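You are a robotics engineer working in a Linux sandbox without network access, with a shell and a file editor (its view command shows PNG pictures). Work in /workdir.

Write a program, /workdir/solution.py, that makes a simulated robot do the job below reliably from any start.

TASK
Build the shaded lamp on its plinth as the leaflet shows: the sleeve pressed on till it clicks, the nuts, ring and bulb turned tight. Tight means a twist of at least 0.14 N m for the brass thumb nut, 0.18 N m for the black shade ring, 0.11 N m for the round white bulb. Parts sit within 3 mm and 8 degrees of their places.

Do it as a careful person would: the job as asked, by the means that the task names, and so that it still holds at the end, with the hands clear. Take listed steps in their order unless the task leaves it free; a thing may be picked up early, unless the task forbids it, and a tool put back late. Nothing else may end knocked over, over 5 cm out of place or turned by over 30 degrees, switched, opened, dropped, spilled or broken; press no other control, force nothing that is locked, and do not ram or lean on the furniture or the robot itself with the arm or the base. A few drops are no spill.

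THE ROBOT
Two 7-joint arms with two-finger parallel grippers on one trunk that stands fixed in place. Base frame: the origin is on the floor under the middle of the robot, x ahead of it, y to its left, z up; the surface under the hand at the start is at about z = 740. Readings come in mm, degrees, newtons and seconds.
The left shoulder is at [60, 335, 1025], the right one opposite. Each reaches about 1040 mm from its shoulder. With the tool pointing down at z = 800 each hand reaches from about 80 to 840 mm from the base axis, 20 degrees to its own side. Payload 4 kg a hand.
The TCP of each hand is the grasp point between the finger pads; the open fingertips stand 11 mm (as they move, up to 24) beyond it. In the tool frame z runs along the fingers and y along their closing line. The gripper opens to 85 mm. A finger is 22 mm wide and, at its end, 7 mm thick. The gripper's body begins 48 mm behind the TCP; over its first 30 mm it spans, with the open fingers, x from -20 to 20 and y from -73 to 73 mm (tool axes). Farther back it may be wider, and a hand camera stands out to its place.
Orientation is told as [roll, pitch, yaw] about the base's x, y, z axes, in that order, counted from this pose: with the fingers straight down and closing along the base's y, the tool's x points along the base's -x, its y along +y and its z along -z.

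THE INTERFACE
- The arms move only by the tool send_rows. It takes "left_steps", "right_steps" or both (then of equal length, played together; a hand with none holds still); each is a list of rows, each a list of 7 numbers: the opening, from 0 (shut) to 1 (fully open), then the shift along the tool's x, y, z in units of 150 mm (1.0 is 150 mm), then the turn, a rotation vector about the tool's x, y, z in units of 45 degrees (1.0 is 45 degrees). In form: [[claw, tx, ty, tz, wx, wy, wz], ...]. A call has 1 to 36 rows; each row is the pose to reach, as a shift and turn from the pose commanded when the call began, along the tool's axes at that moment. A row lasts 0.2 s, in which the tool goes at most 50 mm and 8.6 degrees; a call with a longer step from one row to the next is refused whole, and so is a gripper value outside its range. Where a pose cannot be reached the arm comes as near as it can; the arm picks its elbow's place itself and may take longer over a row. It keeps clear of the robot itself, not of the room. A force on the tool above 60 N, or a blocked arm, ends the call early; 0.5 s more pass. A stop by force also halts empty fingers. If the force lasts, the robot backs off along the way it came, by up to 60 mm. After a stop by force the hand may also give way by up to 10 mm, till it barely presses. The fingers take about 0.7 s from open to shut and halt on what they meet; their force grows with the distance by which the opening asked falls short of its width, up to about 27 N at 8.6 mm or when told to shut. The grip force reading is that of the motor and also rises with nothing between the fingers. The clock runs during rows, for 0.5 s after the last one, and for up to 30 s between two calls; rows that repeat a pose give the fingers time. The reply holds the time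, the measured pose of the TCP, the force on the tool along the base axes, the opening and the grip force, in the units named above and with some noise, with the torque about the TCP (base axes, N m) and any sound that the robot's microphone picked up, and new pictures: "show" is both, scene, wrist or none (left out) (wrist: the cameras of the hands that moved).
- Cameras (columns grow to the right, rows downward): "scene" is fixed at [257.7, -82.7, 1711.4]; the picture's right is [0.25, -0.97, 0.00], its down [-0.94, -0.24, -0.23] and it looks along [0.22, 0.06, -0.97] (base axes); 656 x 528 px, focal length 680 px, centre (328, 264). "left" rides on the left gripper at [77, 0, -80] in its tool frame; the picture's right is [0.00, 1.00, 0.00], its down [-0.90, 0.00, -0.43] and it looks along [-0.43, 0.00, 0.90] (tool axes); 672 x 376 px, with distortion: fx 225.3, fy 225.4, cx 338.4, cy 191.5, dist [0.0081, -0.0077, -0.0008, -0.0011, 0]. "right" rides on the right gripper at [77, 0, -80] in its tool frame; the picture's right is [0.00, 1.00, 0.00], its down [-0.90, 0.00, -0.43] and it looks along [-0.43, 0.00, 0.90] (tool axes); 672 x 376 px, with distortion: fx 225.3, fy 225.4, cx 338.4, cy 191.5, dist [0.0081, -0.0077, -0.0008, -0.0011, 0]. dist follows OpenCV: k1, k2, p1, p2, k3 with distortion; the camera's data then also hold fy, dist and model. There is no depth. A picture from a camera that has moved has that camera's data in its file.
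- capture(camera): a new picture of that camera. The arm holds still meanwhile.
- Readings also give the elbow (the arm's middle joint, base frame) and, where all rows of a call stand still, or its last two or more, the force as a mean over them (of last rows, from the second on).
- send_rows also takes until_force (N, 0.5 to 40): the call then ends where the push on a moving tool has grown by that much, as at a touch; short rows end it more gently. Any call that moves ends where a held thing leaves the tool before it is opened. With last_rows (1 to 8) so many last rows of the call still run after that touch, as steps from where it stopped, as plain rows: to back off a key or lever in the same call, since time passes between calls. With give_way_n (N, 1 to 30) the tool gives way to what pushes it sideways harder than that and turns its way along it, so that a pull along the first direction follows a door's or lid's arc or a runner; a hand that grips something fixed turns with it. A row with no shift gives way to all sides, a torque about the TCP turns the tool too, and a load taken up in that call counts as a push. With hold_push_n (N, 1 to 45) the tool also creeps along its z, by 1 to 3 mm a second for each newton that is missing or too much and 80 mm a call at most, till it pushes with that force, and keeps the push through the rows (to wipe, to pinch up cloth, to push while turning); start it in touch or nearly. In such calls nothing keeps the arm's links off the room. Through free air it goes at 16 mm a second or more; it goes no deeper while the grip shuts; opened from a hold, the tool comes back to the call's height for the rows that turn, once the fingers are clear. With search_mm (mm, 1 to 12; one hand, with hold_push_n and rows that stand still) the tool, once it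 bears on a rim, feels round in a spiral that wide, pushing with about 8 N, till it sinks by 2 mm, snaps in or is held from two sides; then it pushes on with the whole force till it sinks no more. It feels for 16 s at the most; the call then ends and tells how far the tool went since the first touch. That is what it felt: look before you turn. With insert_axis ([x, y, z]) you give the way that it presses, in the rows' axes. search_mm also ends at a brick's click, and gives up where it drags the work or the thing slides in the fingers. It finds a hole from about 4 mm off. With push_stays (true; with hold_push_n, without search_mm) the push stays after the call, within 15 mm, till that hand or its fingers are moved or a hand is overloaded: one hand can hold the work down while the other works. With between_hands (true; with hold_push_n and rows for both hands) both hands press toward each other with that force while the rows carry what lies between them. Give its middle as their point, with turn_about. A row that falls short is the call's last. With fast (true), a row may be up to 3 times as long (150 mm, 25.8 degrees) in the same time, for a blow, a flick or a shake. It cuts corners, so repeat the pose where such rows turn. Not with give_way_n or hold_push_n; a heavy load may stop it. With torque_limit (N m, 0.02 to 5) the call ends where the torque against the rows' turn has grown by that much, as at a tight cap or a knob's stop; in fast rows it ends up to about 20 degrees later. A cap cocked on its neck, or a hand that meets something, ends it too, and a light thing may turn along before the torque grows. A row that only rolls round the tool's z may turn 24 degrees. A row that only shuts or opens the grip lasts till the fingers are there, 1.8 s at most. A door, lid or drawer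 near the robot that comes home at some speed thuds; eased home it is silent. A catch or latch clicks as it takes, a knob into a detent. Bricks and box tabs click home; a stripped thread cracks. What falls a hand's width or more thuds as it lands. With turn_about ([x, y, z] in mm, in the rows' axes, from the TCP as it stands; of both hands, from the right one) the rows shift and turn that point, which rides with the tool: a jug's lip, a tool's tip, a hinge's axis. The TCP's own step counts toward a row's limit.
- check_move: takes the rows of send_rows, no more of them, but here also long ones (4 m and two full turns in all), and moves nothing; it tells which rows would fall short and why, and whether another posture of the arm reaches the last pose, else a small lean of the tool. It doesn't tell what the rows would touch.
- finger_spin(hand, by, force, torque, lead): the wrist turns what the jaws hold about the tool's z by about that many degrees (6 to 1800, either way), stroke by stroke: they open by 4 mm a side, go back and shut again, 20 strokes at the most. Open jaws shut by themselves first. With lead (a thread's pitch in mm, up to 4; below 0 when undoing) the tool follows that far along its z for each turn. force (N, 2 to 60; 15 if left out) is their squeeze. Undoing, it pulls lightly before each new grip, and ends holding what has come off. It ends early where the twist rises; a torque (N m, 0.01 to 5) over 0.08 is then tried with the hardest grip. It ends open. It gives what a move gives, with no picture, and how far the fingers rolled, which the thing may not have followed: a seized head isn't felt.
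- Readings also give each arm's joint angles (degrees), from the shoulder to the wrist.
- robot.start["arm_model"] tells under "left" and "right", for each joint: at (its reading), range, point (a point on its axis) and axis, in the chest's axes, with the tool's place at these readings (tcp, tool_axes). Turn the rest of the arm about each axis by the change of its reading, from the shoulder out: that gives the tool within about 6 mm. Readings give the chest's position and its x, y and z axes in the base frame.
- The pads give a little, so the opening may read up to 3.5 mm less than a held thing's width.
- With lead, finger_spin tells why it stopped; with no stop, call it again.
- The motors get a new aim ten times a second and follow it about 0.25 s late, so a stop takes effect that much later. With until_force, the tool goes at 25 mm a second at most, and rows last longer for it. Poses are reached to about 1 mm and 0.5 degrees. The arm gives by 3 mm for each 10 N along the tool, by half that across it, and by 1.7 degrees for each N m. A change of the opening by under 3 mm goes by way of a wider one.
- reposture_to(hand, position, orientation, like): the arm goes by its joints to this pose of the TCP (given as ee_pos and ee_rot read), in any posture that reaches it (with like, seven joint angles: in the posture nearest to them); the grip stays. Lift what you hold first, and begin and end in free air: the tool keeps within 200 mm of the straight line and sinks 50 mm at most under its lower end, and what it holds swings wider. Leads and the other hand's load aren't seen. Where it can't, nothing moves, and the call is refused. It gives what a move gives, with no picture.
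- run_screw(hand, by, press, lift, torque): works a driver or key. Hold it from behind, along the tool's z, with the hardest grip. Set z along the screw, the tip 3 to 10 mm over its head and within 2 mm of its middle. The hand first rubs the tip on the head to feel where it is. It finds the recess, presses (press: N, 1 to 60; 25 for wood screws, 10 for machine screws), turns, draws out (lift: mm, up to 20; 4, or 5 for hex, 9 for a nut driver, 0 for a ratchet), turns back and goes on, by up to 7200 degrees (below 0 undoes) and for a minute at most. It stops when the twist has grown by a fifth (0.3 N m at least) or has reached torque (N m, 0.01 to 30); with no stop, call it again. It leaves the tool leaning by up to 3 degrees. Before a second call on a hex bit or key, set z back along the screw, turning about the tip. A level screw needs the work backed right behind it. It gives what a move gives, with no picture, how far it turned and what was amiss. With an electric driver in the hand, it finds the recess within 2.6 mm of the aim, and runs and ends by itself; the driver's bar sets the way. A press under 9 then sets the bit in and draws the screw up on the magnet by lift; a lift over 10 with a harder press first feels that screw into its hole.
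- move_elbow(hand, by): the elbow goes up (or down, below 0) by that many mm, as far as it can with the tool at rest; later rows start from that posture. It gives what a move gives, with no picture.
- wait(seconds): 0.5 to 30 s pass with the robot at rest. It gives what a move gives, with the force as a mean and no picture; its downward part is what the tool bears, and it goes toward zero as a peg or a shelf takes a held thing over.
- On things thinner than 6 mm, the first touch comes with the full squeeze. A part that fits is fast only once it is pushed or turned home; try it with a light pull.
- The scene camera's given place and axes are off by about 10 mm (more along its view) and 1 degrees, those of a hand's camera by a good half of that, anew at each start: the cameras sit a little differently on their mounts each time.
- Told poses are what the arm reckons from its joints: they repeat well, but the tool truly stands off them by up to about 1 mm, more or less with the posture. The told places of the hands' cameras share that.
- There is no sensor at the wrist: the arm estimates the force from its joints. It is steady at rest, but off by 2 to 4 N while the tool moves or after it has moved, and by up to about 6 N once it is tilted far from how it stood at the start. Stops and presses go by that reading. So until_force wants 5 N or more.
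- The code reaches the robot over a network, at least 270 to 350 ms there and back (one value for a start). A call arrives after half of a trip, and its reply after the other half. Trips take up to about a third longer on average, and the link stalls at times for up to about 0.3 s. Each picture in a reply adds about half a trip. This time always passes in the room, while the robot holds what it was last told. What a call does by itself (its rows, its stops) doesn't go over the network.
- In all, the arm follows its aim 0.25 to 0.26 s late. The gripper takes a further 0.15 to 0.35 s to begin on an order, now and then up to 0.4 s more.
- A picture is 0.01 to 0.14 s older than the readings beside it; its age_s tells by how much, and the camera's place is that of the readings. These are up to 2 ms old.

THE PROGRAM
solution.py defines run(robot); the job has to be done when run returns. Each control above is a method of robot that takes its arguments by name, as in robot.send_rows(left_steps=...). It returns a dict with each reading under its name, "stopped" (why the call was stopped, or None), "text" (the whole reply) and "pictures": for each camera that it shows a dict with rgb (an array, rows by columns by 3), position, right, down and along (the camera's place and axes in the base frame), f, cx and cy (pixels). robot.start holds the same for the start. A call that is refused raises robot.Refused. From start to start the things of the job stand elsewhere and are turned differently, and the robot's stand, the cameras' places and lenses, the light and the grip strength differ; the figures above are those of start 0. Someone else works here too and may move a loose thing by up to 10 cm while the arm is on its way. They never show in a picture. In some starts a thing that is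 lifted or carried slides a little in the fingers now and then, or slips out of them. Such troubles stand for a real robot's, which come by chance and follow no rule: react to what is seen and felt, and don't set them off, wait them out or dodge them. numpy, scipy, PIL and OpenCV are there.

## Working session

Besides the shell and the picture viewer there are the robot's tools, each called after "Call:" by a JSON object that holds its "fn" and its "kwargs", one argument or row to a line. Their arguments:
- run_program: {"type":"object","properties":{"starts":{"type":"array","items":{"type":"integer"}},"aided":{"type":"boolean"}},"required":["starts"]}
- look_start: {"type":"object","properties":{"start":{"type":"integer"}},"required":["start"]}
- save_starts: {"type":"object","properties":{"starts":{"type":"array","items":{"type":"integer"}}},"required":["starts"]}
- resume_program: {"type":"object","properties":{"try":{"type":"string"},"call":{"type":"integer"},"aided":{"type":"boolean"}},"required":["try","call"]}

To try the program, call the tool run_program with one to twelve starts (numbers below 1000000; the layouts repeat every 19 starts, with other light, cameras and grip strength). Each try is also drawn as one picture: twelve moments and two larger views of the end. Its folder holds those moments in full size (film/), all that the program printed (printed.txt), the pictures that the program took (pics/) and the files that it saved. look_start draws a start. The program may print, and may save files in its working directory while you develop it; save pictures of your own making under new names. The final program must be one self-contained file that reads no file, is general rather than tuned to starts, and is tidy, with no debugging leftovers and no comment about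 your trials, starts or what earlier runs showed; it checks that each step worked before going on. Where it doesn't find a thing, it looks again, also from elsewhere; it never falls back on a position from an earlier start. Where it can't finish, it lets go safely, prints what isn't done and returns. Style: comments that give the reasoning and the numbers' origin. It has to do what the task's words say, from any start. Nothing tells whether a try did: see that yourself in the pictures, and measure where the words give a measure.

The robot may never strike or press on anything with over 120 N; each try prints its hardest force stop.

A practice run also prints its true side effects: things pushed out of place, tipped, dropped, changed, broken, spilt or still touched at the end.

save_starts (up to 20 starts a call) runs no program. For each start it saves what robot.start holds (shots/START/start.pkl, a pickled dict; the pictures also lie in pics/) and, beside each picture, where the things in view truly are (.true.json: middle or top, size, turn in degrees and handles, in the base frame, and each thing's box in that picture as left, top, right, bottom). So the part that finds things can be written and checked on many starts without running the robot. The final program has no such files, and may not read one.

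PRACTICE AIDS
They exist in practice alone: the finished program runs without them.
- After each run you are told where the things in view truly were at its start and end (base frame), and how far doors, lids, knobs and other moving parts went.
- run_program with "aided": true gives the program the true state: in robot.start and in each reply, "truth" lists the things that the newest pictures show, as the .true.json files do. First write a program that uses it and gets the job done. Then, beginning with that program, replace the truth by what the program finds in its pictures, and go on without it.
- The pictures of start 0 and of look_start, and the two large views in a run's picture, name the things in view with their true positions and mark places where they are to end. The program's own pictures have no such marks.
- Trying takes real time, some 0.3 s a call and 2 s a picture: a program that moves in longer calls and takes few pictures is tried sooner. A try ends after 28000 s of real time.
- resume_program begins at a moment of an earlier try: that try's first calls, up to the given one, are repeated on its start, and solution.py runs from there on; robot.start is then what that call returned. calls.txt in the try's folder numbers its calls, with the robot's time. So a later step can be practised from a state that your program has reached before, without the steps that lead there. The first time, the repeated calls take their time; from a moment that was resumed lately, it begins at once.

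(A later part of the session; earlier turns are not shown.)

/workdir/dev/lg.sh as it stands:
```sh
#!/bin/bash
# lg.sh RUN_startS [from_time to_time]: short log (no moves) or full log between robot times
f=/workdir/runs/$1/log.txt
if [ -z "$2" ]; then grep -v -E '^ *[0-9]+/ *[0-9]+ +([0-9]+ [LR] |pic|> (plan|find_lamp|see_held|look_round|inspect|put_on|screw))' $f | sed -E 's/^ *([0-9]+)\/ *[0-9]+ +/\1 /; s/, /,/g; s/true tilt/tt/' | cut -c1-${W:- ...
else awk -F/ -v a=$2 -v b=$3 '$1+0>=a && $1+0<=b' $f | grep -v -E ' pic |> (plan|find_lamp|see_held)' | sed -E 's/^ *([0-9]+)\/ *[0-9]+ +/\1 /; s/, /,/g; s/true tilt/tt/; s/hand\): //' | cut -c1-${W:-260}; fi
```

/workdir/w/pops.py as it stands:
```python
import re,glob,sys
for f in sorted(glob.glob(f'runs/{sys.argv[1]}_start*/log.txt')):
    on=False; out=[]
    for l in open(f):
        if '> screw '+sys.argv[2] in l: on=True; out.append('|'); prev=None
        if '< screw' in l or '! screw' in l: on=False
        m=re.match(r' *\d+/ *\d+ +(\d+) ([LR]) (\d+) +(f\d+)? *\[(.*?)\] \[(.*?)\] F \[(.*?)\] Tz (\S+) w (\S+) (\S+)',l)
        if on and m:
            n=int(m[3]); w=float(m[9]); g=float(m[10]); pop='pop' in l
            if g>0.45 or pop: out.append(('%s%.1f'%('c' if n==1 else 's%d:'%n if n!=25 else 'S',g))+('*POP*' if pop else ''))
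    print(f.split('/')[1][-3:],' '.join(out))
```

Call:
{"fn": "run_program", "kwargs": {
  "starts": [172,173,174,175,176,178,179,181,183,187,188,189],
  "aided": true
}}

```text
start 172: the program ran to its end; ended at 734 s after 371 calls; force stops 0; side effects: none; picture: runs/045_start172/film.png
truly, at the start (base frame, mm): porcelain lamp holder middle [450.0, 145.0, 759.0], turned -90.0 degrees; contact insert middle [450.0, -142.0, 761.0], turned 151.0 degrees; enamel lamp shade middle [425.0, -235.0, 763.0], turned -90.0 degrees; brass thumb nut middle [256.0, 24.0, 758.0], turned 5.0 degrees; brass thumb nut middle [224.0, 88.0, 746.0], turned -16.0 degrees; black holder sleeve middle [329.0, 15.0, 772.0], turned 80.0 degrees; black shade ring middle [304.0, -120.0, 758.0], turned 71.0 degrees; round white bulb middle [255.0, -271.0, 791.0], turned 162.0 degrees; shaded lamp leaflet middle [653.0, -53.0, 873.0], turned -91.0 degrees; orange pin keeper middle [385.0, -363.0, 758.0], turned -90.0 degrees; flat mains blade middle [395.0, -421.0, 766.0], turned -90.0 degrees; flat mains blade middle [395.0, -459.0, 766.0], turned -90.0 degrees; lamp plinth middle [425.0, -40.0, 769.0], turned -90.0 degrees; night light leaflet middle [604.0, -555.0, 873.0], turned -90.0 degrees; green circuit board middle [315.0, -425.0, 766.0], turned -90.0 degrees; shaded lamp work board middle [375.0, -40.0, 757.0], turned -90.0 degrees
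truly, at the end (base frame, mm): porcelain lamp holder middle [425.0, -39.0, 781.0], turned -91.0 degrees; contact insert middle [450.0, -142.0, 761.0], turned 151.0 degrees; enamel lamp shade middle [425.0, -235.0, 763.0], turned -90.0 degrees; brass thumb nut middle [323.0, 11.0, 763.0], turned 147.0 degrees; brass thumb nut middle [424.0, -86.0, 786.0], turned -109.0 degrees; black holder sleeve middle [328.0, 14.0, 772.0], turned 79.0 degrees; black shade ring middle [304.0, -120.0, 758.0], turned 71.0 degrees; round white bulb middle [255.0, -271.0, 791.0], turned 162.0 degrees; flat mains blade middle [395.0, -421.0, 766.0], turned -90.0 degrees; flat mains blade middle [395.0, -459.0, 766.0], turned -90.0 degrees; night light back shell middle [391.0, -555.0, 783.0], turned -90.0 degrees; green circuit board middle [315.0, -425.0, 766.0], turned -90.0 degrees; orange pin keeper middle [385.0, -363.0, 758.0], turned -90.0 degrees; night light work board middle [350.0, -555.0, 759.0], turned -90.0 degrees; night light leaflet middle [604.0, -555.0, 873.0], turned -90.0 degrees; black panda ear middle [274.0, -605.0, 763.0], turned -90.0 degrees
Stopped: 4 tries at the thumb nut failed. Not done: thumb nut, insert, sleeve, shade, shade ring, bulb

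start 173: the program ran to its end; ended at 993 s after 495 calls; force stops 0; side effects: none; picture: runs/045_start173/film.png
truly, at the start (base frame, mm): porcelain lamp holder middle [250.0, -93.0, 758.0], turned -111.0 degrees; contact insert middle [334.0, 138.0, 761.0], turned -99.0 degrees; enamel lamp shade middle [425.0, -285.0, 763.0], turned -90.0 degrees; brass thumb nut middle [332.0, -43.0, 758.0], turned 118.0 degrees; brass thumb nut middle [439.0, 87.0, 758.0], turned -35.0 degrees; black holder sleeve middle [300.0, 55.0, 772.0], turned -100.0 degrees; black shade ring middle [285.0, -208.0, 758.0], turned 57.0 degrees; round white bulb middle [307.0, -305.0, 791.0], turned -90.0 degrees; shaded lamp leaflet middle [658.0, -61.0, 873.0], turned -90.0 degrees; flat mains blade middle [395.0, -471.0, 766.0], turned -90.0 degrees; flat mains blade middle [395.0, -509.0, 766.0], turned -90.0 degrees; orange pin keeper middle [385.0, -413.0, 758.0], turned -90.0 degrees; night light leaflet middle [604.0, -605.0, 873.0], turned -90.0 degrees; green circuit board middle [315.0, -475.0, 766.0], turned -90.0 degrees; night light back shell middle [391.0, -605.0, 783.0], turned -90.0 degrees; lamp plinth middle [425.0, -90.0, 769.0], turned -90.0 degrees
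truly, at the end (base frame, mm): porcelain lamp holder middle [426.0, -90.0, 781.0], turned -91.0 degrees; enamel lamp shade middle [426.0, -91.0, 816.0], turned -16.0 degrees; brass thumb nut middle [426.0, -44.0, 786.0], turned -67.0 degrees; black holder sleeve middle [426.0, -90.0, 808.0], turned -87.0 degrees; black shade ring middle [426.0, -90.0, 813.0], turned 63.0 degrees; round white bulb middle [426.0, -90.0, 838.0], turned 104.0 degrees; flat mains blade middle [395.0, -471.0, 766.0], turned -90.0 degrees; flat mains blade middle [395.0, -509.0, 766.0], turned -90.0 degrees; orange pin keeper middle [385.0, -413.0, 758.0], turned -90.0 degrees; green circuit board middle [315.0, -475.0, 766.0], turned -90.0 degrees; night light back shell middle [391.0, -605.0, 783.0], turned -90.0 degrees; night light work board middle [350.0, -605.0, 759.0], turned -90.0 degrees; night light leaflet middle [604.0, -605.0, 873.0], turned -90.0 degrees; black panda ear middle [274.0, -655.0, 763.0], turned -90.0 degrees; panda eye middle [328.0, -685.0, 761.0], turned -90.0 degrees; black panda ear middle [274.0, -715.0, 763.0], turned -90.0 degrees
The lamp is built.

start 174: the program ran to its end; ended at 1040 s after 531 calls; force stops 0; side effects: none; picture: runs/045_start174/film.png
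truly, at the start (base frame, mm): porcelain lamp holder middle [581.0, 285.0, 759.0], turned 101.0 degrees; contact insert middle [401.0, 164.0, 761.0], turned 92.0 degrees; enamel lamp shade middle [525.0, -135.0, 763.0], turned -90.0 degrees; brass thumb nut middle [527.0, 159.0, 758.0], turned 38.0 degrees; brass thumb nut middle [410.0, 283.0, 758.0], turned -142.0 degrees; black holder sleeve middle [332.0, 197.0, 766.0], turned 155.0 degrees; black shade ring middle [378.0, 19.0, 758.0], turned -21.0 degrees; round white bulb middle [382.0, 103.0, 791.0], turned -1.0 degrees; orange pin keeper middle [485.0, -263.0, 758.0], turned -90.0 degrees; lamp plinth middle [525.0, 60.0, 769.0], turned -90.0 degrees; shaded lamp work board middle [475.0, 60.0, 757.0], turned -90.0 degrees; flat mains blade middle [495.0, -321.0, 766.0], turned -90.0 degrees; green circuit board middle [415.0, -325.0, 766.0], turned -90.0 degrees; flat mains blade middle [495.0, -359.0, 766.0], turned -90.0 degrees; shaded lamp leaflet middle [748.0, 29.0, 873.0], turned -91.0 degrees
truly, at the end (base frame, mm): porcelain lamp holder middle [526.0, 60.0, 781.0], turned 89.0 degrees; contact insert middle [526.0, 60.0, 789.0], turned 106.0 degrees; enamel lamp shade middle [525.0, 60.0, 816.0], turned -35.0 degrees; brass thumb nut middle [526.0, 106.0, 786.0], turned -1.0 degrees; brass thumb nut middle [524.0, 14.0, 786.0], turned -173.0 degrees; black holder sleeve middle [526.0, 60.0, 808.0], turned 100.0 degrees; black shade ring middle [526.0, 60.0, 813.0], turned -50.0 degrees; round white bulb middle [526.0, 60.0, 838.0], turned 163.0 degrees; black panda ear middle [374.0, -505.0, 763.0], turned -90.0 degrees; night light back shell middle [491.0, -455.0, 783.0], turned -90.0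 degrees; panda eye middle [428.0, -535.0, 761.0], turned -90.0 degrees; flat mains blade middle [495.0, -359.0, 766.0], turned -90.0 degrees; night light work board middle [450.0, -455.0, 759.0], turned -90.0 degrees; green circuit board middle [415.0, -325.0, 766.0], turned -90.0 degrees; black panda ear middle [374.0, -565.0, 763.0], turned -90.0 degrees; flat mains blade middle [495.0, -321.0, 766.0], turned -90.0 degrees
The lamp is built.

start 175: the program ran to its end; ended at 1175 s after 585 calls; force stops 0; side effects: none; picture: runs/045_start175/film.png
truly, at the start (base frame, mm): porcelain lamp holder middle [438.0, 322.0, 759.0], turned -180.0 degrees; contact insert middle [329.0, 37.0, 761.0], turned -88.0 degrees; enamel lamp shade middle [411.0, -116.0, 763.0], turned -170.0 degrees; brass thumb nut middle [297.0, 231.0, 758.0], turned -101.0 degrees; brass thumb nut middle [216.0, 197.0, 750.0], turned 140.0 degrees; black holder sleeve middle [310.0, 299.0, 772.0], turned 20.0 degrees; black shade ring middle [263.0, 46.0, 758.0], turned -84.0 degrees; round white bulb middle [237.0, -47.0, 779.0], turned -15.0 degrees; lamp plinth middle [425.0, 60.0, 769.0], turned -90.0 degrees; shaded lamp leaflet middle [641.0, 59.0, 873.0], turned -85.0 degrees; shaded lamp work board middle [375.0, 60.0, 757.0], turned -90.0 degrees; orange pin keeper middle [385.0, -263.0, 758.0], turned -90.0 degrees; flat mains blade middle [395.0, -321.0, 766.0], turned -90.0 degrees; flat mains blade middle [395.0, -359.0, 766.0], turned -90.0 degrees; green circuit board middle [315.0, -325.0, 766.0], turned -90.0 degrees; door lever middle [822.0, 512.0, 1021.0], turned to -0.0 degrees (shut 0.0, open 40.0)
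truly, at the end (base frame, mm): porcelain lamp holder middle [425.0, 60.0, 781.0], turned 88.0 degrees; contact insert middle [425.0, 61.0, 789.0], turned -120.0 degrees; enamel lamp shade middle [426.0, 61.0, 816.0], turned -112.0 degrees; brass thumb nut middle [424.0, 14.0, 786.0], turned -148.0 degrees; brass thumb nut middle [426.0, 106.0, 786.0], turned -27.0 degrees; black holder sleeve middle [425.0, 60.0, 808.0], turned -5.0 degrees; black shade ring middle [425.0, 60.0, 813.0], turned -111.0 degrees; round white bulb middle [425.0, 60.0, 838.0], turned 133.0 degrees; night light back shell middle [391.0, -455.0, 783.0], turned -90.0 degrees; flat mains blade middle [395.0, -359.0, 766.0], turned -90.0 degrees; flat mains blade middle [395.0, -321.0, 766.0], turned -90.0 degrees; night light work board middle [350.0, -455.0, 759.0], turned -90.0 degrees; panda eye middle [328.0, -535.0, 761.0], turned -90.0 degrees; black panda ear middle [274.0, -505.0, 763.0], turned -90.0 degrees; night light leaflet middle [604.0, -455.0, 873.0], turned -90.0 degrees; green circuit board middle [315.0, -325.0, 766.0], turned -90.0 degrees
truly, parts that move: door lever turns from 0 (shut) to 40 (open) degrees: -0 at the start, -0 to -0 on the way, -0 at the end
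The lamp is built.

start 176: the program ran to its end; ended at 1213 s after 604 calls; force stops 0; side effects: none; picture: runs/045_start176/film.png
truly, at the start (base frame, mm): porcelain lamp holder middle [550.0, 145.0, 759.0], turned -90.0 degrees; contact insert middle [331.0, -11.0, 749.0], turned -27.0 degrees; enamel lamp shade middle [525.0, -235.0, 763.0], turned -90.0 degrees; brass thumb nut middle [610.0, 71.0, 750.0], turned 85.0 degrees; brass thumb nut middle [437.0, -48.0, 758.0], turned 51.0 degrees; black holder sleeve middle [404.0, 210.0, 772.0], turned -166.0 degrees; black shade ring middle [480.0, 73.0, 758.0], turned 95.0 degrees; round white bulb middle [334.0, -152.0, 779.0], turned -42.0 degrees; orange pin keeper middle [485.0, -363.0, 758.0], turned -90.0 degrees; flat mains blade middle [495.0, -421.0, 766.0], turned -90.0 degrees; green circuit board middle [415.0, -425.0, 766.0], turned -90.0 degrees; flat mains blade middle [495.0, -459.0, 766.0], turned -90.0 degrees; lamp plinth middle [525.0, -40.0, 769.0], turned -90.0 degrees; shaded lamp work board middle [475.0, -40.0, 757.0], turned -90.0 degrees; shaded lamp leaflet middle [753.0, -65.0, 873.0], turned -92.0 degrees; night light back shell middle [491.0, -555.0, 783.0], turned -90.0 degrees
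truly, at the end (base frame, mm): porcelain lamp holder middle [526.0, -40.0, 781.0], turned -91.0 degrees; enamel lamp shade middle [525.0, -41.0, 816.0], turned -1.0 degrees; black holder sleeve middle [526.0, -40.0, 808.0], turned -168.0 degrees; black shade ring middle [526.0, -40.0, 813.0], turned 173.0 degrees; round white bulb middle [526.0, -40.0, 838.0], turned 167.0 degrees; green circuit board middle [415.0, -425.0, 766.0], turned -90.0 degrees; flat mains blade middle [495.0, -459.0, 766.0], turned -90.0 degrees; flat mains blade middle [495.0, -421.0, 766.0], turned -90.0 degrees; night light back shell middle [491.0, -555.0, 783.0], turned -90.0 degrees; orange pin keeper middle [485.0, -363.0, 758.0], turned -90.0 degrees; black panda ear middle [374.0, -605.0, 763.0], turned -90.0 degrees; night light work board middle [450.0, -555.0, 759.0], turned -90.0 degrees; panda eye middle [428.0, -635.0, 761.0], turned -90.0 degrees; black panda ear middle [374.0, -665.0, 763.0], turned -90.0 degrees; night light leaflet middle [704.0, -555.0, 873.0], turned -90.0 degrees
The lamp is built.

start 178: the program ran to its end; ended at 1516 s after 755 calls; force stops 0; side effects: none; picture: runs/045_start178/film.png
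truly, at the start (base frame, mm): porcelain lamp holder middle [513.0, 171.0, 759.0], turned 0.0 degrees; contact insert middle [334.0, 148.0, 749.0], turned -77.0 degrees; enamel lamp shade middle [546.0, -156.0, 763.0], turned -176.0 degrees; brass thumb nut middle [366.0, 279.0, 758.0], turned 17.0 degrees; brass thumb nut middle [607.0, 117.0, 750.0], turned -135.0 degrees; black holder sleeve middle [386.0, 211.0, 772.0], turned -169.0 degrees; black shade ring middle [361.0, -120.0, 758.0], turned 176.0 degrees; round white bulb middle [403.0, 30.0, 791.0], turned -51.0 degrees; lamp plinth middle [525.0, 60.0, 769.0], turned -90.0 degrees; shaded lamp work board middle [475.0, 60.0, 757.0], turned -90.0 degrees; orange pin keeper middle [485.0, -263.0, 758.0], turned -90.0 degrees; flat mains blade middle [495.0, -321.0, 766.0], turned -90.0 degrees; green circuit board middle [415.0, -325.0, 766.0], turned -90.0 degrees; flat mains blade middle [495.0, -359.0, 766.0], turned -90.0 degrees; shaded lamp leaflet middle [739.0, -4.0, 873.0], turned -93.0 degrees; night light back shell middle [491.0, -455.0, 783.0], turned -90.0 degrees
truly, at the end (base frame, mm): porcelain lamp holder middle [525.0, 60.0, 781.0], turned 89.0 degrees; contact insert middle [525.0, 61.0, 789.0], turned -141.0 degrees; enamel lamp shade middle [524.0, 60.0, 816.0], turned -133.0 degrees; brass thumb nut middle [526.0, 106.0, 786.0], turned 67.0 degrees; black holder sleeve middle [525.0, 60.0, 808.0], turned 175.0 degrees; black shade ring middle [525.0, 60.0, 813.0], turned 132.0 degrees; round white bulb middle [381.0, 139.0, 771.0], turned -48.0 degrees; black panda ear middle [374.0, -505.0, 763.0], turned -90.0 degrees; night light back shell middle [491.0, -455.0, 783.0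], turned -90.0 degrees; panda eye middle [428.0, -535.0, 761.0], turned -90.0 degrees; night light work board middle [450.0, -455.0, 759.0], turned -90.0 degrees; black panda ear middle [374.0, -565.0, 763.0], turned -90.0 degrees; flat mains blade middle [495.0, -359.0, 766.0], turned -90.0 degrees; green circuit board middle [415.0, -325.0, 766.0], turned -90.0 degrees; flat mains blade middle [495.0, -321.0, 766.0], turned -90.0 degrees; orange pin keeper middle [485.0, -263.0, 758.0], turned -90.0 degrees
Stopped: 4 tries at the bulb failed. Not done: bulb

start 179: the program ran to its end; ended at 1145 s after 588 calls; force stops 0; side effects: none; picture: runs/045_start179/film.png
truly, at the start (base frame, mm): porcelain lamp holder middle [554.0, 115.0, 759.0], turned 72.0 degrees; contact insert middle [340.0, 229.0, 754.0], turned -95.0 degrees; enamel lamp shade middle [543.0, -196.0, 763.0], turned 92.0 degrees; brass thumb nut middle [333.0, 173.0, 746.0], turned 60.0 degrees; brass thumb nut middle [388.0, 116.0, 758.0], turned 32.0 degrees; black holder sleeve middle [378.0, 39.0, 772.0], turned -68.0 degrees; black shade ring middle [342.0, -288.0, 754.0], turned 178.0 degrees; round white bulb middle [418.0, -53.0, 791.0], turned 85.0 degrees; lamp plinth middle [525.0, -40.0, 769.0], turned -90.0 degrees; orange pin keeper middle [485.0, -363.0, 758.0], turned -90.0 degrees; shaded lamp work board middle [475.0, -40.0, 757.0], turned -90.0 degrees; flat mains blade middle [495.0, -421.0, 766.0], turned -90.0 degrees; green circuit board middle [415.0, -425.0, 766.0], turned -90.0 degrees; flat mains blade middle [495.0, -459.0, 766.0], turned -90.0 degrees; shaded lamp leaflet middle [728.0, -18.0, 873.0], turned -89.0 degrees
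truly, at the end (base frame, mm): enamel lamp shade middle [525.0, -40.0, 816.0], turned 136.0 degrees; black holder sleeve middle [525.0, -40.0, 808.0], turned -99.0 degrees; black shade ring middle [525.0, -40.0, 813.0], turned -151.0 degrees; round white bulb middle [525.0, -40.0, 838.0], turned -81.0 degrees; green circuit board middle [415.0, -425.0, 766.0], turned -90.0 degrees; flat mains blade middle [495.0, -421.0, 766.0], turned -90.0 degrees; flat mains blade middle [495.0, -459.0, 766.0], turned -90.0 degrees; night light back shell middle [491.0, -555.0, 783.0], turned -90.0 degrees; orange pin keeper middle [485.0, -363.0, 758.0], turned -90.0 degrees; black panda ear middle [374.0, -605.0, 763.0], turned -90.0 degrees; night light work board middle [450.0, -555.0, 759.0], turned -90.0 degrees; panda eye middle [428.0, -635.0, 761.0], turned -90.0 degrees; black panda ear middle [374.0, -665.0, 763.0], turned -90.0 degrees; night light leaflet middle [704.0, -555.0, 873.0], turned -90.0 degrees
The lamp is built.

start 181: the program ran to its end; ended at 1063 s after 538 calls; force stops 0; side effects: none; picture: runs/045_start181/film.png
truly, at the start (base frame, mm): porcelain lamp holder middle [499.0, 209.0, 759.0], turned -45.0 degrees; contact insert middle [392.0, 89.0, 761.0], turned -118.0 degrees; enamel lamp shade middle [750.0, -78.0, 763.0], turned -45.0 degrees; brass thumb nut middle [489.0, 124.0, 758.0], turned 41.0 degrees; brass thumb nut middle [578.0, -164.0, 750.0], turned -92.0 degrees; black holder sleeve middle [488.0, 25.0, 772.0], turned -30.0 degrees; black shade ring middle [571.0, -67.0, 758.0], turned -66.0 degrees; round white bulb middle [619.0, -217.0, 779.0], turned 108.0 degrees; lamp plinth middle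 [612.0, 60.0, 769.0], turned -45.0 degrees; shaded lamp work board middle [576.0, 25.0, 757.0], turned -45.0 degrees; shaded lamp leaflet middle [769.0, 226.0, 873.0], turned -43.0 degrees
truly, at the end (base frame, mm): porcelain lamp holder middle [611.0, 61.0, 781.0], turned -46.0 degrees; enamel lamp shade middle [611.0, 62.0, 816.0], turned -46.0 degrees; brass thumb nut middle [644.0, 27.0, 786.0], turned 9.0 degrees; black holder sleeve middle [611.0, 61.0, 808.0], turned -46.0 degrees; black shade ring middle [611.0, 61.0, 813.0], turned -80.0 degrees; round white bulb middle [611.0, 61.0, 838.0], turned -58.0 degrees; door middle [369.0, 864.0, 999.0], turned to 0.0 degrees (shut 0.0, open 100.0)
truly, parts that move: door turns from 0 (shut) to 100 (open) degrees: 0 at the start, 0 to 0 on the way, 0 at the end
The lamp is built.

start 183: the program ran to its end; ended at 1167 s after 642 calls; force stops 0; side effects: none; picture: runs/045_start183/film.png
truly, at the start (base frame, mm): porcelain lamp holder middle [432.0, 262.0, 759.0], turned -95.0 degrees; contact insert middle [279.0, 79.0, 761.0], turned -58.0 degrees; enamel lamp shade middle [425.0, -108.0, 763.0], turned -15.0 degrees; brass thumb nut middle [292.0, 307.0, 758.0], turned -117.0 degrees; brass thumb nut middle [230.0, -13.0, 746.0], turned -172.0 degrees; black holder sleeve middle [233.0, 260.0, 766.0], turned -90.0 degrees; black shade ring middle [310.0, -55.0, 758.0], turned -90.0 degrees; round white bulb middle [235.0, -155.0, 779.0], turned 89.0 degrees; lamp plinth middle [425.0, 60.0, 769.0], turned -90.0 degrees; shaded lamp leaflet middle [646.0, 38.0, 873.0], turned -95.0 degrees; shaded lamp work board middle [375.0, 60.0, 757.0], turned -90.0 degrees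; orange pin keeper middle [385.0, -263.0, 758.0], turned -90.0 degrees; flat mains blade middle [395.0, -321.0, 766.0], turned -90.0 degrees; flat mains blade middle [395.0, -359.0, 766.0], turned -90.0 degrees; green circuit board middle [315.0, -325.0, 766.0], turned -90.0 degrees; night light leaflet middle [604.0, -455.0, 873.0], turned -90.0 degrees
truly, at the end (base frame, mm): enamel lamp shade middle [423.0, 60.0, 816.0], turned 49.0 degrees; black holder sleeve middle [425.0, 60.0, 808.0], turned -134.0 degrees; black shade ring middle [425.0, 60.0, 813.0], turned -113.0 degrees; round white bulb middle [425.0, 60.0, 838.0], turned -63.0 degrees; night light back shell middle [391.0, -455.0, 783.0], turned -90.0 degrees; flat mains blade middle [395.0, -359.0, 766.0], turned -90.0 degrees; flat mains blade middle [395.0, -321.0, 766.0], turned -90.0 degrees; night light work board middle [350.0, -455.0, 759.0], turned -90.0 degrees; panda eye middle [328.0, -535.0, 761.0], turned -90.0 degrees; black panda ear middle [274.0, -505.0, 763.0], turned -90.0 degrees; night light leaflet middle [604.0, -455.0, 873.0], turned -90.0 degrees; green circuit board middle [315.0, -325.0, 766.0], turned -90.0 degrees; black panda ear middle [274.0, -565.0, 763.0], turned -90.0 degrees; orange pin keeper middle [385.0, -263.0, 758.0], turned -90.0 degrees
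The lamp is built.

start 187: the program ran to its end; ended at 1187 s after 628 calls; force stops 0; side effects: none; picture: runs/045_start187/film.png
truly, at the start (base frame, mm): porcelain lamp holder middle [507.0, 197.0, 759.0], turned 103.0 degrees; contact insert middle [389.0, 251.0, 761.0], turned 153.0 degrees; enamel lamp shade middle [525.0, -185.0, 763.0], turned -90.0 degrees; brass thumb nut middle [341.0, 117.0, 748.0], turned 42.0 degrees; brass thumb nut middle [615.0, 274.0, 746.0], turned 77.0 degrees; black holder sleeve middle [372.0, 1.0, 772.0], turned -144.0 degrees; black shade ring middle [379.0, -124.0, 758.0], turned 52.0 degrees; round white bulb middle [407.0, -205.0, 791.0], turned -90.0 degrees; orange pin keeper middle [485.0, -313.0, 758.0], turned -90.0 degrees; flat mains blade middle [495.0, -371.0, 766.0], turned -90.0 degrees; flat mains blade middle [495.0, -409.0, 766.0], turned -90.0 degrees; green circuit board middle [415.0, -375.0, 766.0], turned -90.0 degrees; lamp plinth middle [525.0, 10.0, 769.0], turned -90.0 degrees; shaded lamp work board middle [475.0, 10.0, 757.0], turned -90.0 degrees; shaded lamp leaflet middle [722.0, 6.0, 873.0], turned -92.0 degrees; night light back shell middle [491.0, -505.0, 783.0], turned -90.0 degrees
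truly, at the end (base frame, mm): porcelain lamp holder middle [525.0, 10.0, 781.0], turned 89.0 degrees; contact insert middle [526.0, 11.0, 789.0], turned 152.0 degrees; enamel lamp shade middle [525.0, 10.0, 816.0], turned -34.0 degrees; brass thumb nut middle [526.0, 56.0, 786.0], turned -87.0 degrees; black holder sleeve middle [525.0, 10.0, 808.0], turned -160.0 degrees; black shade ring middle [525.0, 10.0, 821.0], turned 51.0 degrees; round white bulb middle [407.0, -205.0, 791.0], turned -90.0 degrees; green circuit board middle [415.0, -375.0, 766.0], turned -90.0 degrees; night light back shell middle [491.0, -505.0, 783.0], turned -90.0 degrees; flat mains blade middle [495.0, -409.0, 766.0], turned -90.0 degrees; black panda ear middle [374.0, -555.0, 763.0], turned -90.0 degrees; flat mains blade middle [495.0, -371.0, 766.0], turned -90.0 degrees; night light work board middle [450.0, -505.0, 759.0], turned -90.0 degrees; panda eye middle [428.0, -585.0, 761.0], turned -90.0 degrees; black panda ear middle [374.0, -615.0, 763.0], turned -90.0 degrees; orange pin keeper middle [485.0, -313.0, 758.0], turned -90.0 degrees
Stopped: 4 tries at the shade ring failed. Not done: shade ring, bulb

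start 188: the program ran to its end; ended at 1247 s after 639 calls; force stops 0; side effects: none; picture: runs/045_start188/film.png
truly, at the start (base frame, mm): porcelain lamp holder middle [474.0, 138.0, 759.0], turned 86.0 degrees; contact insert middle [409.0, 218.0, 761.0], turned 149.0 degrees; enamel lamp shade middle [436.0, -217.0, 763.0], turned -81.0 degrees; brass thumb nut middle [241.0, 22.0, 750.0], turned 83.0 degrees; brass thumb nut middle [241.0, 200.0, 748.0], turned 37.0 degrees; black holder sleeve middle [231.0, 121.0, 765.0], turned 86.0 degrees; black shade ring middle [243.0, -139.0, 755.0], turned 68.0 degrees; round white bulb middle [235.0, -254.0, 779.0], turned -125.0 degrees; orange pin keeper middle [385.0, -363.0, 758.0], turned -90.0 degrees; flat mains blade middle [395.0, -421.0, 766.0], turned -90.0 degrees; shaded lamp leaflet middle [644.0, -20.0, 873.0], turned -93.0 degrees; flat mains blade middle [395.0, -459.0, 766.0], turned -90.0 degrees; lamp plinth middle [425.0, -40.0, 769.0], turned -90.0 degrees; green circuit board middle [315.0, -425.0, 766.0], turned -90.0 degrees; shaded lamp work board middle [375.0, -40.0, 757.0], turned -90.0 degrees; night light leaflet middle [604.0, -555.0, 873.0], turned -90.0 degrees
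truly, at the end (base frame, mm): porcelain lamp holder middle [425.0, -39.0, 781.0], turned 89.0 degrees; contact insert middle [426.0, -39.0, 789.0], turned 133.0 degrees; enamel lamp shade middle [425.0, -38.0, 816.0], turned -111.0 degrees; brass thumb nut middle [426.0, 7.0, 786.0], turned -72.0 degrees; black holder sleeve middle [425.0, -39.0, 808.0], turned 29.0 degrees; black shade ring middle [426.0, -39.0, 813.0], turned 71.0 degrees; round white bulb middle [235.0, -254.0, 779.0], turned -125.0 degrees; flat mains blade middle [395.0, -421.0, 766.0], turned -90.0 degrees; flat mains blade middle [395.0, -459.0, 766.0], turned -90.0 degrees; night light back shell middle [391.0, -555.0, 783.0], turned -90.0 degrees; green circuit board middle [315.0, -425.0, 766.0], turned -90.0 degrees; orange pin keeper middle [385.0, -363.0, 758.0], turned -90.0 degrees; night light work board middle [350.0, -555.0, 759.0], turned -90.0 degrees; night light leaflet middle [604.0, -555.0, 873.0], turned -90.0 degrees; black panda ear middle [274.0, -605.0, 763.0], turned -90.0 degrees; panda eye middle [328.0, -635.0, 761.0], turned -90.0 degrees
truly, parts that move: door lever turns from 0 (shut) to 40 (open) degrees: -0 at the start, -0 to -0 on the way, -0 at the end
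Stopped: 4 tries at the shade ring failed. Not done: shade ring, bulb

start 189: the program ran to its end; ended at 1013 s after 516 calls; force stops 0; side effects: none; picture: runs/045_start189/film.png
truly, at the start (base frame, mm): porcelain lamp holder middle [500.0, 95.0, 759.0], turned -90.0 degrees; contact insert middle [281.0, -147.0, 749.0], turned -61.0 degrees; enamel lamp shade middle [500.0, -281.0, 763.0], turned 83.0 degrees; brass thumb nut middle [307.0, 159.0, 758.0], turned -178.0 degrees; brass thumb nut middle [397.0, 23.0, 758.0], turned 162.0 degrees; black holder sleeve middle [313.0, -218.0, 772.0], turned 28.0 degrees; black shade ring middle [372.0, -98.0, 758.0], turned 135.0 degrees; round white bulb middle [314.0, -301.0, 791.0], turned 125.0 degrees; orange pin keeper middle [435.0, -413.0, 758.0], turned -90.0 degrees; lamp plinth middle [475.0, -90.0, 769.0], turned -90.0 degrees; flat mains blade middle [445.0, -471.0, 766.0], turned -90.0 degrees; shaded lamp work board middle [425.0, -90.0, 757.0], turned -90.0 degrees; flat mains blade middle [445.0, -509.0, 766.0], turned -90.0 degrees; green circuit board middle [365.0, -475.0, 766.0], turned -90.0 degrees; shaded lamp leaflet middle [705.0, -64.0, 873.0], turned -88.0 degrees; night light back shell middle [441.0, -605.0, 783.0], turned -90.0 degrees
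truly, at the end (base frame, mm): enamel lamp shade middle [476.0, -90.0, 816.0], turned 157.0 degrees; black holder sleeve middle [476.0, -89.0, 808.0], turned 43.0 degrees; black shade ring middle [476.0, -89.0, 813.0], turned 142.0 degrees; round white bulb middle [476.0, -89.0, 838.0], turned -41.0 degrees; flat mains blade middle [445.0, -471.0, 766.0], turned -90.0 degrees; green circuit board middle [365.0, -475.0, 766.0], turned -90.0 degrees; flat mains blade middle [445.0, -509.0, 766.0], turned -90.0 degrees; orange pin keeper middle [435.0, -413.0, 758.0], turned -90.0 degrees; night light back shell middle [441.0, -605.0, 783.0], turned -90.0 degrees; night light work board middle [400.0, -605.0, 759.0], turned -90.0 degrees; black panda ear middle [324.0, -655.0, 763.0], turned -90.0 degrees; panda eye middle [378.0, -685.0, 761.0], turned -90.0 degrees; night light leaflet middle [654.0, -605.0, 873.0], turned -90.0 degrees; black panda ear middle [324.0, -715.0, 763.0], turned -90.0 degrees
The lamp is built.
```

```bash
cd /workdir; python w/pops.py 045 bulb | cut -c1-200; python w/pops.py 045 'shade ring' | cut -c1-250; grep -h '##.*not on yet' runs/045*/log.txt | sed -E 's/^[^#]*//' | sort | uniq -c
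```

```text
172 
173 | c2.1 S2.4 c2.0 S3.0 c1.8 S2.1 c1.9 s5:2.2 c1.5 c9.5 s4:9.5 s2:9.6
174 | c2.3 S2.7 c1.2 S0.7 c1.9 S2.3 c2.7 s5:3.0 c5.6 s4:5.9 s2:5.5 c6.8 s4:6.6 s2:7.0
175 | c2.2 S2.6 c2.2 S2.4 c2.2 S2.6 c2.4 s5:2.5 c1.3 c12.6 s4:11.9 s2:12.1
176 | c1.4 S1.9 c3.0 S2.7 c2.6 S2.8 c1.1 s5:2.2 c9.1 s4:8.7 s2:8.9
178 
179 | c1.2 S2.3 c2.2 S2.1 c3.0 S3.3 c0.6 s5:1.2 c1.0 c5.7 s4:5.7 s2:5.9 c1.4 c8.9 s4:8.6 s2:9.4
181 | c1.4 S1.7 c2.5 S2.5 c2.6 S3.5 c1.7 s5:2.4 c0.9 c10.5 s4:10.0 s2:9.7
183 | c1.2 S1.4 c2.8 S3.0 c1.5 S1.3 c3.0 s5:3.3 c6.5 s4:6.8 s2:7.0 c6.1 s4:5.8 s2:6.3
187 
188 
189 | c1.9 S1.7 c2.9 S2.3 c3.3 S3.8 c0.7 s5:2.5 c8.5 s4:8.5 s2:7.9
172 
173 | c4.5 S4.9 c4.6 S4.1 c4.3 S4.5 c4.5 s12:4.6 c2.3 c12.0 s23:11.5 s2:12.7
174 | c5.3 S5.6 c4.1 S3.8 c3.8 S3.2 c3.8 s12:4.1 c8.4 s23:4.1 s2:6.5 c6.9 s23:7.1 s2:8.2 c2.2 c9.7 s23:10.2 s2:11.4 c4.5 c12.6 s23:13.1 s2:12.6
175 | c2.7 S1.9 c0.7 S4.3 c2.6 S2.6 c2.0 s12:2.3 c11.4 s23:10.9 s2:12.2
176 | c5.5 S5.3 c3.8 S3.9 c3.8 S3.4 c2.6 s12:3.5 c0.5 c10.2 s23:10.2 s2:10.6 c1.6 c13.0 s23:13.4 s2:13.7
178 | c5.4 S5.2 c4.0 c6.3 S6.2 c4.4 s13:4.7 c10.7 s23:10.5 s2:8.8 c8.4 s23:5.2 s2:6.8 c11.8 s23:12.1 s2:11.8 c14.2 s23:13.3 s2:12.7 c14.6 s23:7.4 s2:10.3
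179 | c2.9 S3.4 c2.5 S2.8 c3.2 S3.0 c3.0 s12:2.9 c7.7 s23:7.3 s2:7.3 c1.1 c7.0 s23:7.2 s2:8.4 c1.0 c10.5 s23:10.7 s2:11.1
181 | c3.5 S3.6 c6.3 S6.6 c3.2 S5.0 c3.7 s12:3.0 c8.5 s23:7.8 s2:7.5
183 | c6.0 S5.9 c4.4 S4.4 c4.0 S3.6 c3.7 s12:4.4 c7.8 s23:8.0 s2:6.4 c7.6 s23:4.5 s2:6.3 c8.5 s23:9.1 s2:10.2
187 
188 | c0.6 S1.5 c3.3 S7.2 c4.7 s12:4.4 c2.2 c10.1 s23:10.4 s2:9.9 c1.1 c10.5 s23:10.4 s2:10.3 c7.8 s23:7.9 s2:8.0 c0.7 c8.2 s23:7.9 s2:8.3 c4.2 c12.6 s23:12.8 s2:12.8 c3.0 c12.7 s23:12.4 s2:12.6 c4.6 c12.6 s23:12.9 s2:12.7 | c5.7 s23:5.5 s2:6.3 c6.7 
189 | c3.6 S3.4 c3.6 S3.9 c4.1 S3.7 c3.3 s12:3.1 c9.3 s23:9.2 s2:9.3
      4 ## The bulb is not on yet: the right arm fell short.
      1 ## The holder is not on yet: stopped in row 12 (left hand): the held thing left the tool; the commanded pose is now the measured one.
      2 ## The insert is not on yet: the fingers closed to 0.0 mm on the insert.
      1 ## The shade is not on yet: stopped in row 9 (right hand): the held thing left the tool; the commanded pose is now the measured one.
      1 ## The shade ring is not on yet: stopped in row 1 (left hand): the held thing left the tool; the commanded pose is now the measured one.
      1 ## The shade ring is not on yet: stopped in row 1 (right hand): the held thing left the tool; the commanded pose is now the measured one.
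      1 ## The shade ring is not on yet: stopped in row 15 (left hand): the held thing left the tool; the commanded pose is now the measured one.
      3 ## The shade ring is not on yet: the shade ring is not to be seen.
      2 ## The shade ring is not on yet: the shade ring is not yet tight.
      1 ## The sleeve is not on yet: stopped in row 9 (right hand): the held thing left the tool; the commanded pose is now the measured one.
      1 ## The thumb nut is not on yet: stopped in row 15 (right hand): the held thing left the tool; the commanded pose is now the measured one.
      1 ## The thumb nut is not on yet: stopped in row 7 (left hand): the held thing left the tool; the commanded pose is now the measured one.
      1 ## The thumb nut is not on yet: stopped in row 7 (right hand): the held thing left the tool; the commanded pose is now the measured one.
      1 ## The thumb nut is not on yet: the thumb nut is not on its seat.
      3 ## The thumb nut is not on yet: the thumb nut is not to be seen.
```

```bash
cd /workdir && W=180 dev/lg.sh 045_start172 | awk '/=== mount thumb nut/{n++} n>=2' | grep -v -E 'straighten|off \[|> find_axis| check ' | head -70
```

```text
347 === mount thumb nut at call 163
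347 > pick_up thumb nut
347 < plan right final True lean 0 grasp [0.0,0.0,29.0] open 40 picktilt 0 posture [-115.3,38.7,414.1] -> [426.6,5.1,780.3] tilt 0 posture [4.3,50.7,508.7]
356 locate thumb nut (87,87) [255.8,23.9,757.9] tilt 0 | err [-0.2,-0.1,-0.1] tt 0 2.5s
356 < plan right final True lean 0 grasp [0.0,0.0,29.0] open 40 picktilt 0 posture [-115.3,38.7,414.0] -> [426.6,5.1,780.3] tilt 0 posture [4.3,50.7,508.7]
369 ! put_on stopped in row 15 (right hand): the held thing left the tool; the commanded pose is now the measured one
369 ## The thumb nut is not on yet: stopped in row 15 (right hand): the held thing left the tool; the commanded pose is now the measured one.
369 > recover
379 === mount thumb nut at call 178
379 > pick_up thumb nut
379 < plan right final True lean 0 grasp [0.0,0.0,29.0] open 40 picktilt 1 posture [76.1,50.9,478.8] -> [426.6,5.1,780.3] tilt 0 posture [49.3,50.7,508.7]
388 locate thumb nut (87,87) NONE 0.4s
409 locate thumb nut (120,192) NONE 0.6s
435 locate thumb nut (120,192) NONE 0.7s
461 locate thumb nut (120,192) NONE 1.3s
487 locate thumb nut (120,192) NONE 1.0s
487 ! pick_up the thumb nut is not to be seen
487 ## The thumb nut is not on yet: the thumb nut is not to be seen.
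487 > recover
502 === mount thumb nut at call 248
502 > pick_up thumb nut
521 locate thumb nut (120,192) NONE 0.4s
546 locate thumb nut (120,192) NONE 0.5s
573 locate thumb nut (120,192) NONE 0.6s
601 locate thumb nut (120,192) NONE 0.9s
601 ! pick_up the thumb nut is not to be seen
601 ## The thumb nut is not on yet: the thumb nut is not to be seen.
601 > recover
615 === mount thumb nut at call 309
615 > pick_up thumb nut
635 locate thumb nut (120,192) NONE 0.4s
662 locate thumb nut (120,192) NONE 0.5s
690 locate thumb nut (120,192) NONE 0.7s
716 locate thumb nut (120,192) NONE 0.9s
716 ! pick_up the thumb nut is not to be seen
716 ## The thumb nut is not on yet: the thumb nut is not to be seen.
716 ## Stopped: 4 tries at the thumb nut failed. Not done: thumb nut,insert,sleeve,shade,shade ring,bulb
716 > recover
734 aim error median [0.3  0.24 0.3 ]
```

```bash
cd /workdir && W=200 dev/lg.sh 045_start178 | awk '/=== mount bulb/{f=1} f' | grep -v -E 'straighten|off \[|> find_axis| check ' | head -40; echo; W=200 dev/lg.sh 045_start187 | awk '/=== mount shade ring/{f=1} f' | grep -v -E 'straighten|off \[|> find_axis| check ' | head -24
```

```text
1097 === mount bulb at call 576
1097 > pick_up bulb
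1097 < plan right final True lean 30 grasp [5.1,0.0,64.9] open 62 picktilt 51 posture [31.4,54.3,308.5] -> [524.4,61.4,798.0] tilt 0 posture [79.6,47.0,568.3]
1110 locate bulb (87,87) [381.3,134.6,771.3] tilt 78 | err [-0.7,1.6,0.3] tt 79 1.2s
1123 < plan right final True lean 30 grasp [5.1,0.0,64.9] open 62 picktilt 48 posture [32.8,50.1,316.5] -> [524.4,61.4,798.0] tilt 0 posture [79.6,47.0,568.3]
1131 locate bulb (87,87) [380.6,133.4,771.7] tilt 80 | err [-1.4,0.4,0.7] tt 79 1.2s
1143 < plan right final True lean 30 grasp [5.1,0.0,64.9] open 62 picktilt 50 posture [32.2,51.7,312.2] -> [524.4,61.4,798.0] tilt 0 posture [79.6,47.0,568.3]
1151 locate bulb (87,87) [381.0,133.3,771.9] tilt 80 | err [-1.0,0.3,0.9] tt 79 1.1s
1163 < plan right final True lean 30 grasp [5.1,0.0,64.9] open 62 picktilt 50 posture [31.9,52.5,311.7] -> [524.4,61.4,798.0] tilt 0 posture [79.6,47.0,568.3]
1180 ! put_on the right arm fell short
1180 ## The bulb is not on yet: the right arm fell short.
1180 > recover
1180 > set_down
1184 < see_held moved [-0.1,1.1,1.2] 0.0deg shares [0.6,0.22,0.09,0.6] [380.4,134.3,790.5] tilt 80 | err [-0.6,0.3,-0.5] tt 79
1200 === mount bulb at call 620
1200 > pick_up bulb
1200 < plan right final True lean 30 grasp [5.1,0.0,64.9] open 62 picktilt 50 posture [31.9,52.8,312.6] -> [524.4,61.4,798.0] tilt 0 posture [79.6,47.0,568.3]
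1212 locate bulb (87,87) [381.5,134.4,772.6] tilt 82 | err [-0.5,-0.6,1.6] tt 79 1.6s
1225 < plan right final True lean 30 grasp [5.1,0.0,64.9] open 62 picktilt 52 posture [30.5,57.0,306.5] -> [524.4,61.4,798.0] tilt 0 posture [79.6,47.0,568.3]
1234 locate bulb (87,87) [379.0,135.9,772.2] tilt 81 | err [-3.0,0.9,1.2] tt 79 1.5s
1247 < plan right final True lean 40 grasp [9.6,0.0,61.3] open 62 picktilt 43 posture [59.8,43.3,336.5] -> [524.4,61.4,798.0] tilt 0 posture [96.5,44.9,555.4]
1258 locate bulb (87,87) [381.1,135.2,771.9] tilt 81 | err [-0.9,0.2,0.9] tt 79 1.0s
1269 < plan right final True lean 30 grasp [5.1,0.0,64.9] open 62 picktilt 51 posture [31.3,54.3,310.2] -> [524.4,61.4,798.0] tilt 0 posture [79.6,47.0,568.3]
1286 ! put_on the right arm fell short
1286 ## The bulb is not on yet: the right arm fell short.
1286 > recover
1286 > set_down
1290 < see_held moved [-0.1,1.0,-0.2] 0.0deg shares [0.62,0.14,0.06,0.64] [380.2,135.4,791.1] tilt 81 | err [-1.8,0.4,0.1] tt 79
1307 === mount bulb at call 666
1307 > pick_up bulb
1307 < plan right final True lean 30 grasp [5.1,0.0,64.9] open 62 picktilt 51 posture [31.6,54.8,309.9] -> [524.4,61.4,798.0] tilt 0 posture [79.6,47.0,568.3]
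1320 locate bulb (87,87) [379.0,137.9,772.0] tilt 81 | err [-1.0,0.9,1.0] tt 79 1.2s
1332 < plan right final True lean 30 grasp [5.1,0.0,64.9] open 62 picktilt 51 posture [31.4,54.1,311.2] -> [524.4,61.4,798.0] tilt 0 posture [79.6,47.0,568.3]
1340 locate bulb (87,87) [379.2,137.6,770.9] tilt 77 | err [-0.8,0.6,-0.1] tt 79 1.0s
1352 < plan right final True lean 30 grasp [5.1,0.0,64.9] open 62 picktilt 47 posture [33.8,48.0,321.3] -> [524.4,61.4,798.0] tilt 0 posture [79.6,47.0,568.3]
1361 locate bulb (87,87) [378.8,137.5,772.0] tilt 79 | err [-1.2,0.5,1.0] tt 79 1.1s
1374 < plan right final True lean 30 grasp [5.1,0.0,64.9] open 62 picktilt 49 posture [31.9,52.5,314.0] -> [524.4,61.4,798.0] tilt 0 posture [79.6,47.0,568.3]
1392 ! put_on the right arm fell short
1392 ## The bulb is not on yet: the right arm fell short.
1392 > recover

800 === mount shade ring at call 402
800 > pick_up shade ring
800 < plan right final True lean 0 grasp [0.0,0.0,26.2] open 73 picktilt 0 posture [28.2,35.9,386.7] -> [524.5,10.9,807.5] tilt 0 posture [33.0,62.4,591.0]
808 locate shade ring (87,87) [378.8,-124.0,758.7] tilt 0 | err [-0.2,0.0,0.7] tt 0 1.0s
808 < plan right final True lean 0 grasp [0.0,0.0,26.2] open 73 picktilt 0 posture [28.5,36.0,387.3] -> [524.5,10.9,807.5] tilt 0 posture [33.0,62.4,591.0]
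824 < see_held moved [0.1,-0.1,-0.1] 0.0deg shares [0.54,0.54,0.3,0.54] [524.9,10.9,853.4] tilt 0 | err [-0.1,-0.1,0.4] tt 0
824 < find_lamp sleeve moved [0.0,0.5,0.0] 0.00deg share 0.31 n 268 [524.5,11.4,808.8] tilt 0 | err [-0.5,1.4,0.8] tt 0
835 < see_held moved [0.1,0.1,-0.2] 0.0deg shares [0.55,0.54,0.3,0.54] [524.8,11.2,853.1] tilt 0 | err [-0.2,0.2,0.1] tt 1
835 < find_lamp sleeve moved [-0.2,-0.1,0.0] 0.00deg share 0.26 n 345 [524.3,11.3,808.8] tilt 0 | err [-0.7,1.3,0.8] tt 0
838 ! put_on stopped in row 1 (right hand): the held thing left the tool; the commanded pose is now the measured one
838 ## The shade ring is not on yet: stopped in row 1 (right hand): the held thing left the tool; the commanded pose is now the measured one.
838 > recover
845 === mount shade ring at call 433
845 > pick_up shade ring
845 < plan right final True lean 0 grasp [0.0,0.0,26.2] open 73 picktilt 0 posture [93.8,66.0,598.9] -> [524.3,11.3,807.5] tilt 0 posture [93.0,62.4,591.0]
854 locate shade ring (87,87) NONE 0.3s
873 locate shade ring (120,192) NONE 0.5s
901 locate shade ring (120,192) NONE 0.7s
927 locate shade ring (120,192) NONE 0.8s
953 locate shade ring (120,192) NONE 0.9s
953 ! pick_up the shade ring is not to be seen
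953 ## The shade ring is not on yet: the shade ring is not to be seen.
953 > recover
968 === mount shade ring at call 504
```

```bash
cd /workdir && W=200 dev/lg.sh 045_start188 | awk '/=== mount shade ring/{f=1} f' | grep -v -E 'straighten|off \[|> find_axis| check ' | head -70
```

```text
796 === mount shade ring at call 417
796 > pick_up shade ring
796 < plan left final True lean 0 grasp [0.0,0.0,26.2] open 73 picktilt 19 posture [83.8,53.0,482.8] -> [424.9,-39.6,807.4] tilt 0 posture [82.9,56.1,536.3]
804 locate shade ring (87,87) [242.6,-139.7,755.4] tilt 19 | err [0.6,-0.7,0.4] tt 19 0.7s
804 < plan left final True lean 0 grasp [0.0,0.0,26.2] open 73 picktilt 19 posture [85.1,53.7,486.5] -> [424.9,-39.6,807.4] tilt 0 posture [82.9,56.1,536.3]
817 ! put_on stopped in row 15 (left hand): the held thing left the tool; the commanded pose is now the measured one
817 ## The shade ring is not on yet: stopped in row 15 (left hand): the held thing left the tool; the commanded pose is now the measured one.
817 > recover
818 ! recover stopped in row 1 (left hand): the held thing left the tool; the commanded pose is now the measured one
818 ## The shade ring is not on yet: stopped in row 1 (left hand): the held thing left the tool; the commanded pose is now the measured one.
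818 > recover
832 === mount shade ring at call 433
832 > pick_up shade ring
832 < plan left final True lean 0 grasp [0.0,0.0,26.2] open 73 picktilt 0 posture [-84.2,67.5,599.6] -> [424.9,-39.6,807.4] tilt 0 posture [-82.1,56.1,536.3]
842 locate shade ring (87,87) [444.2,-156.5,757.8] tilt 0 | err [0.2,-0.5,-1.2] tt 180 0.6s
842 < plan left final True lean 0 grasp [0.0,0.0,26.2] open 73 picktilt 0 posture [-36.4,62.3,627.0] -> [424.9,-39.6,807.4] tilt 0 posture [-37.1,56.1,536.3]
850 locate shade ring (87,87) [444.5,-156.9,759.4] tilt 0 | err [0.5,-0.9,0.4] tt 180 0.8s
850 < plan left final True lean 0 grasp [0.0,0.0,26.2] open 73 picktilt 0 posture [-36.5,62.6,627.7] -> [424.9,-39.6,807.4] tilt 0 posture [-37.1,56.1,536.3]
866 < see_held moved [-0.1,0.2,0.1] 0.0deg shares [0.6,0.6,0.24,0.6] [425.0,-39.5,852.4] tilt 0 | err [-0.0,-0.5,0.4] tt 180
866 < find_lamp sleeve moved [0.3,0.4,0.0] 0.00deg share 0.23 n 298 [425.2,-39.2,808.7] tilt 0 | err [0.2,-0.2,0.7] tt 0
879 < find_lamp sleeve moved [-0.3,-1.1,0.0] 0.00deg share 0.44 n 504 [425.0,-40.4,808.7] tilt 0 | err [-0.0,-1.4,0.7] tt 0
879 < inspect left -0.5 shares [0.68,0.68,0.38] [425.0,-40.4,813.3] tilt 0 | err [-1.0,-2.4,0.3] tt 180
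897 < find_axis [425.83 -38.91] was [425.0,-40.4,806.9] z 807.6 share 0.58 [425.8,-38.9,814.0] tilt 0 | err [-0.2,-0.9,1.0] tt 180
968 PROOF 0.16 True
988 PROOF 0.02 True
1002 PROOF -0.06 True
1016 PROOF 0.05 True
1036 PROOF -0.09 True
1049 PROOF 0.02 True
1063 PROOF -0.02 True
1066 < screw tight False left -4.2
1071 < find_lamp sleeve moved [-0.3,1.1,0.0] 0.00deg share 0.47 n 342 [424.7,-39.3,808.7] tilt 0 | err [-0.3,-0.3,0.7] tt 0
1071 < inspect left -0.3 shares [0.67,0.67,0.34] [424.7,-39.3,813.5] tilt 0 | err [-1.3,-0.3,0.5] tt 180
1071 ## The shade ring is not on yet: the shade ring is not yet tight.
1071 > recover
1077 === mount shade ring at call 558
1084 < find_lamp sleeve moved [-0.4,-0.5,0.0] 0.00deg share 0.48 n 314 [424.2,-39.8,808.7] tilt 0 | err [-0.8,-0.8,0.7] tt 0
1084 < inspect left -0.2 shares [0.62,0.62,0.39] [424.2,-39.8,813.7] tilt 0 | err [-1.8,-0.8,0.7] tt 180
1103 < find_axis [425.97 -39.01] was [424.2,-39.8,807.3] z 807.1 share 0.51 [426.0,-39.0,813.5] tilt 0 | err [-0.0,-0.0,0.5] tt 180
1125 PROOF -0.01 True
1139 PROOF -0.01 True
1153 PROOF 0.01 True
1175 PROOF -0.01 True
1189 PROOF 0.02 True
1203 PROOF 0.03 True
1224 PROOF 0.0 True
1226 < screw tight False left -6.2
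1231 < find_lamp sleeve moved [1.1,-0.1,0.0] 0.00deg share 0.44 n 398 [425.4,-39.9,808.7] tilt 0 | err [0.4,-0.9,0.7] tt 0
1231 < inspect left -0.6 shares [0.54,0.49,0.32] [425.4,-39.9,813.2] tilt 0 | err [-0.6,-0.9,0.2] tt 180
1231 ## The shade ring is not on yet: the shade ring is not yet tight.
1231 ## Stopped: 4 tries at the shade ring failed. Not done: shade ring,bulb
1231 > recover
1247 aim error median [0.27 0.21 0.31]
```

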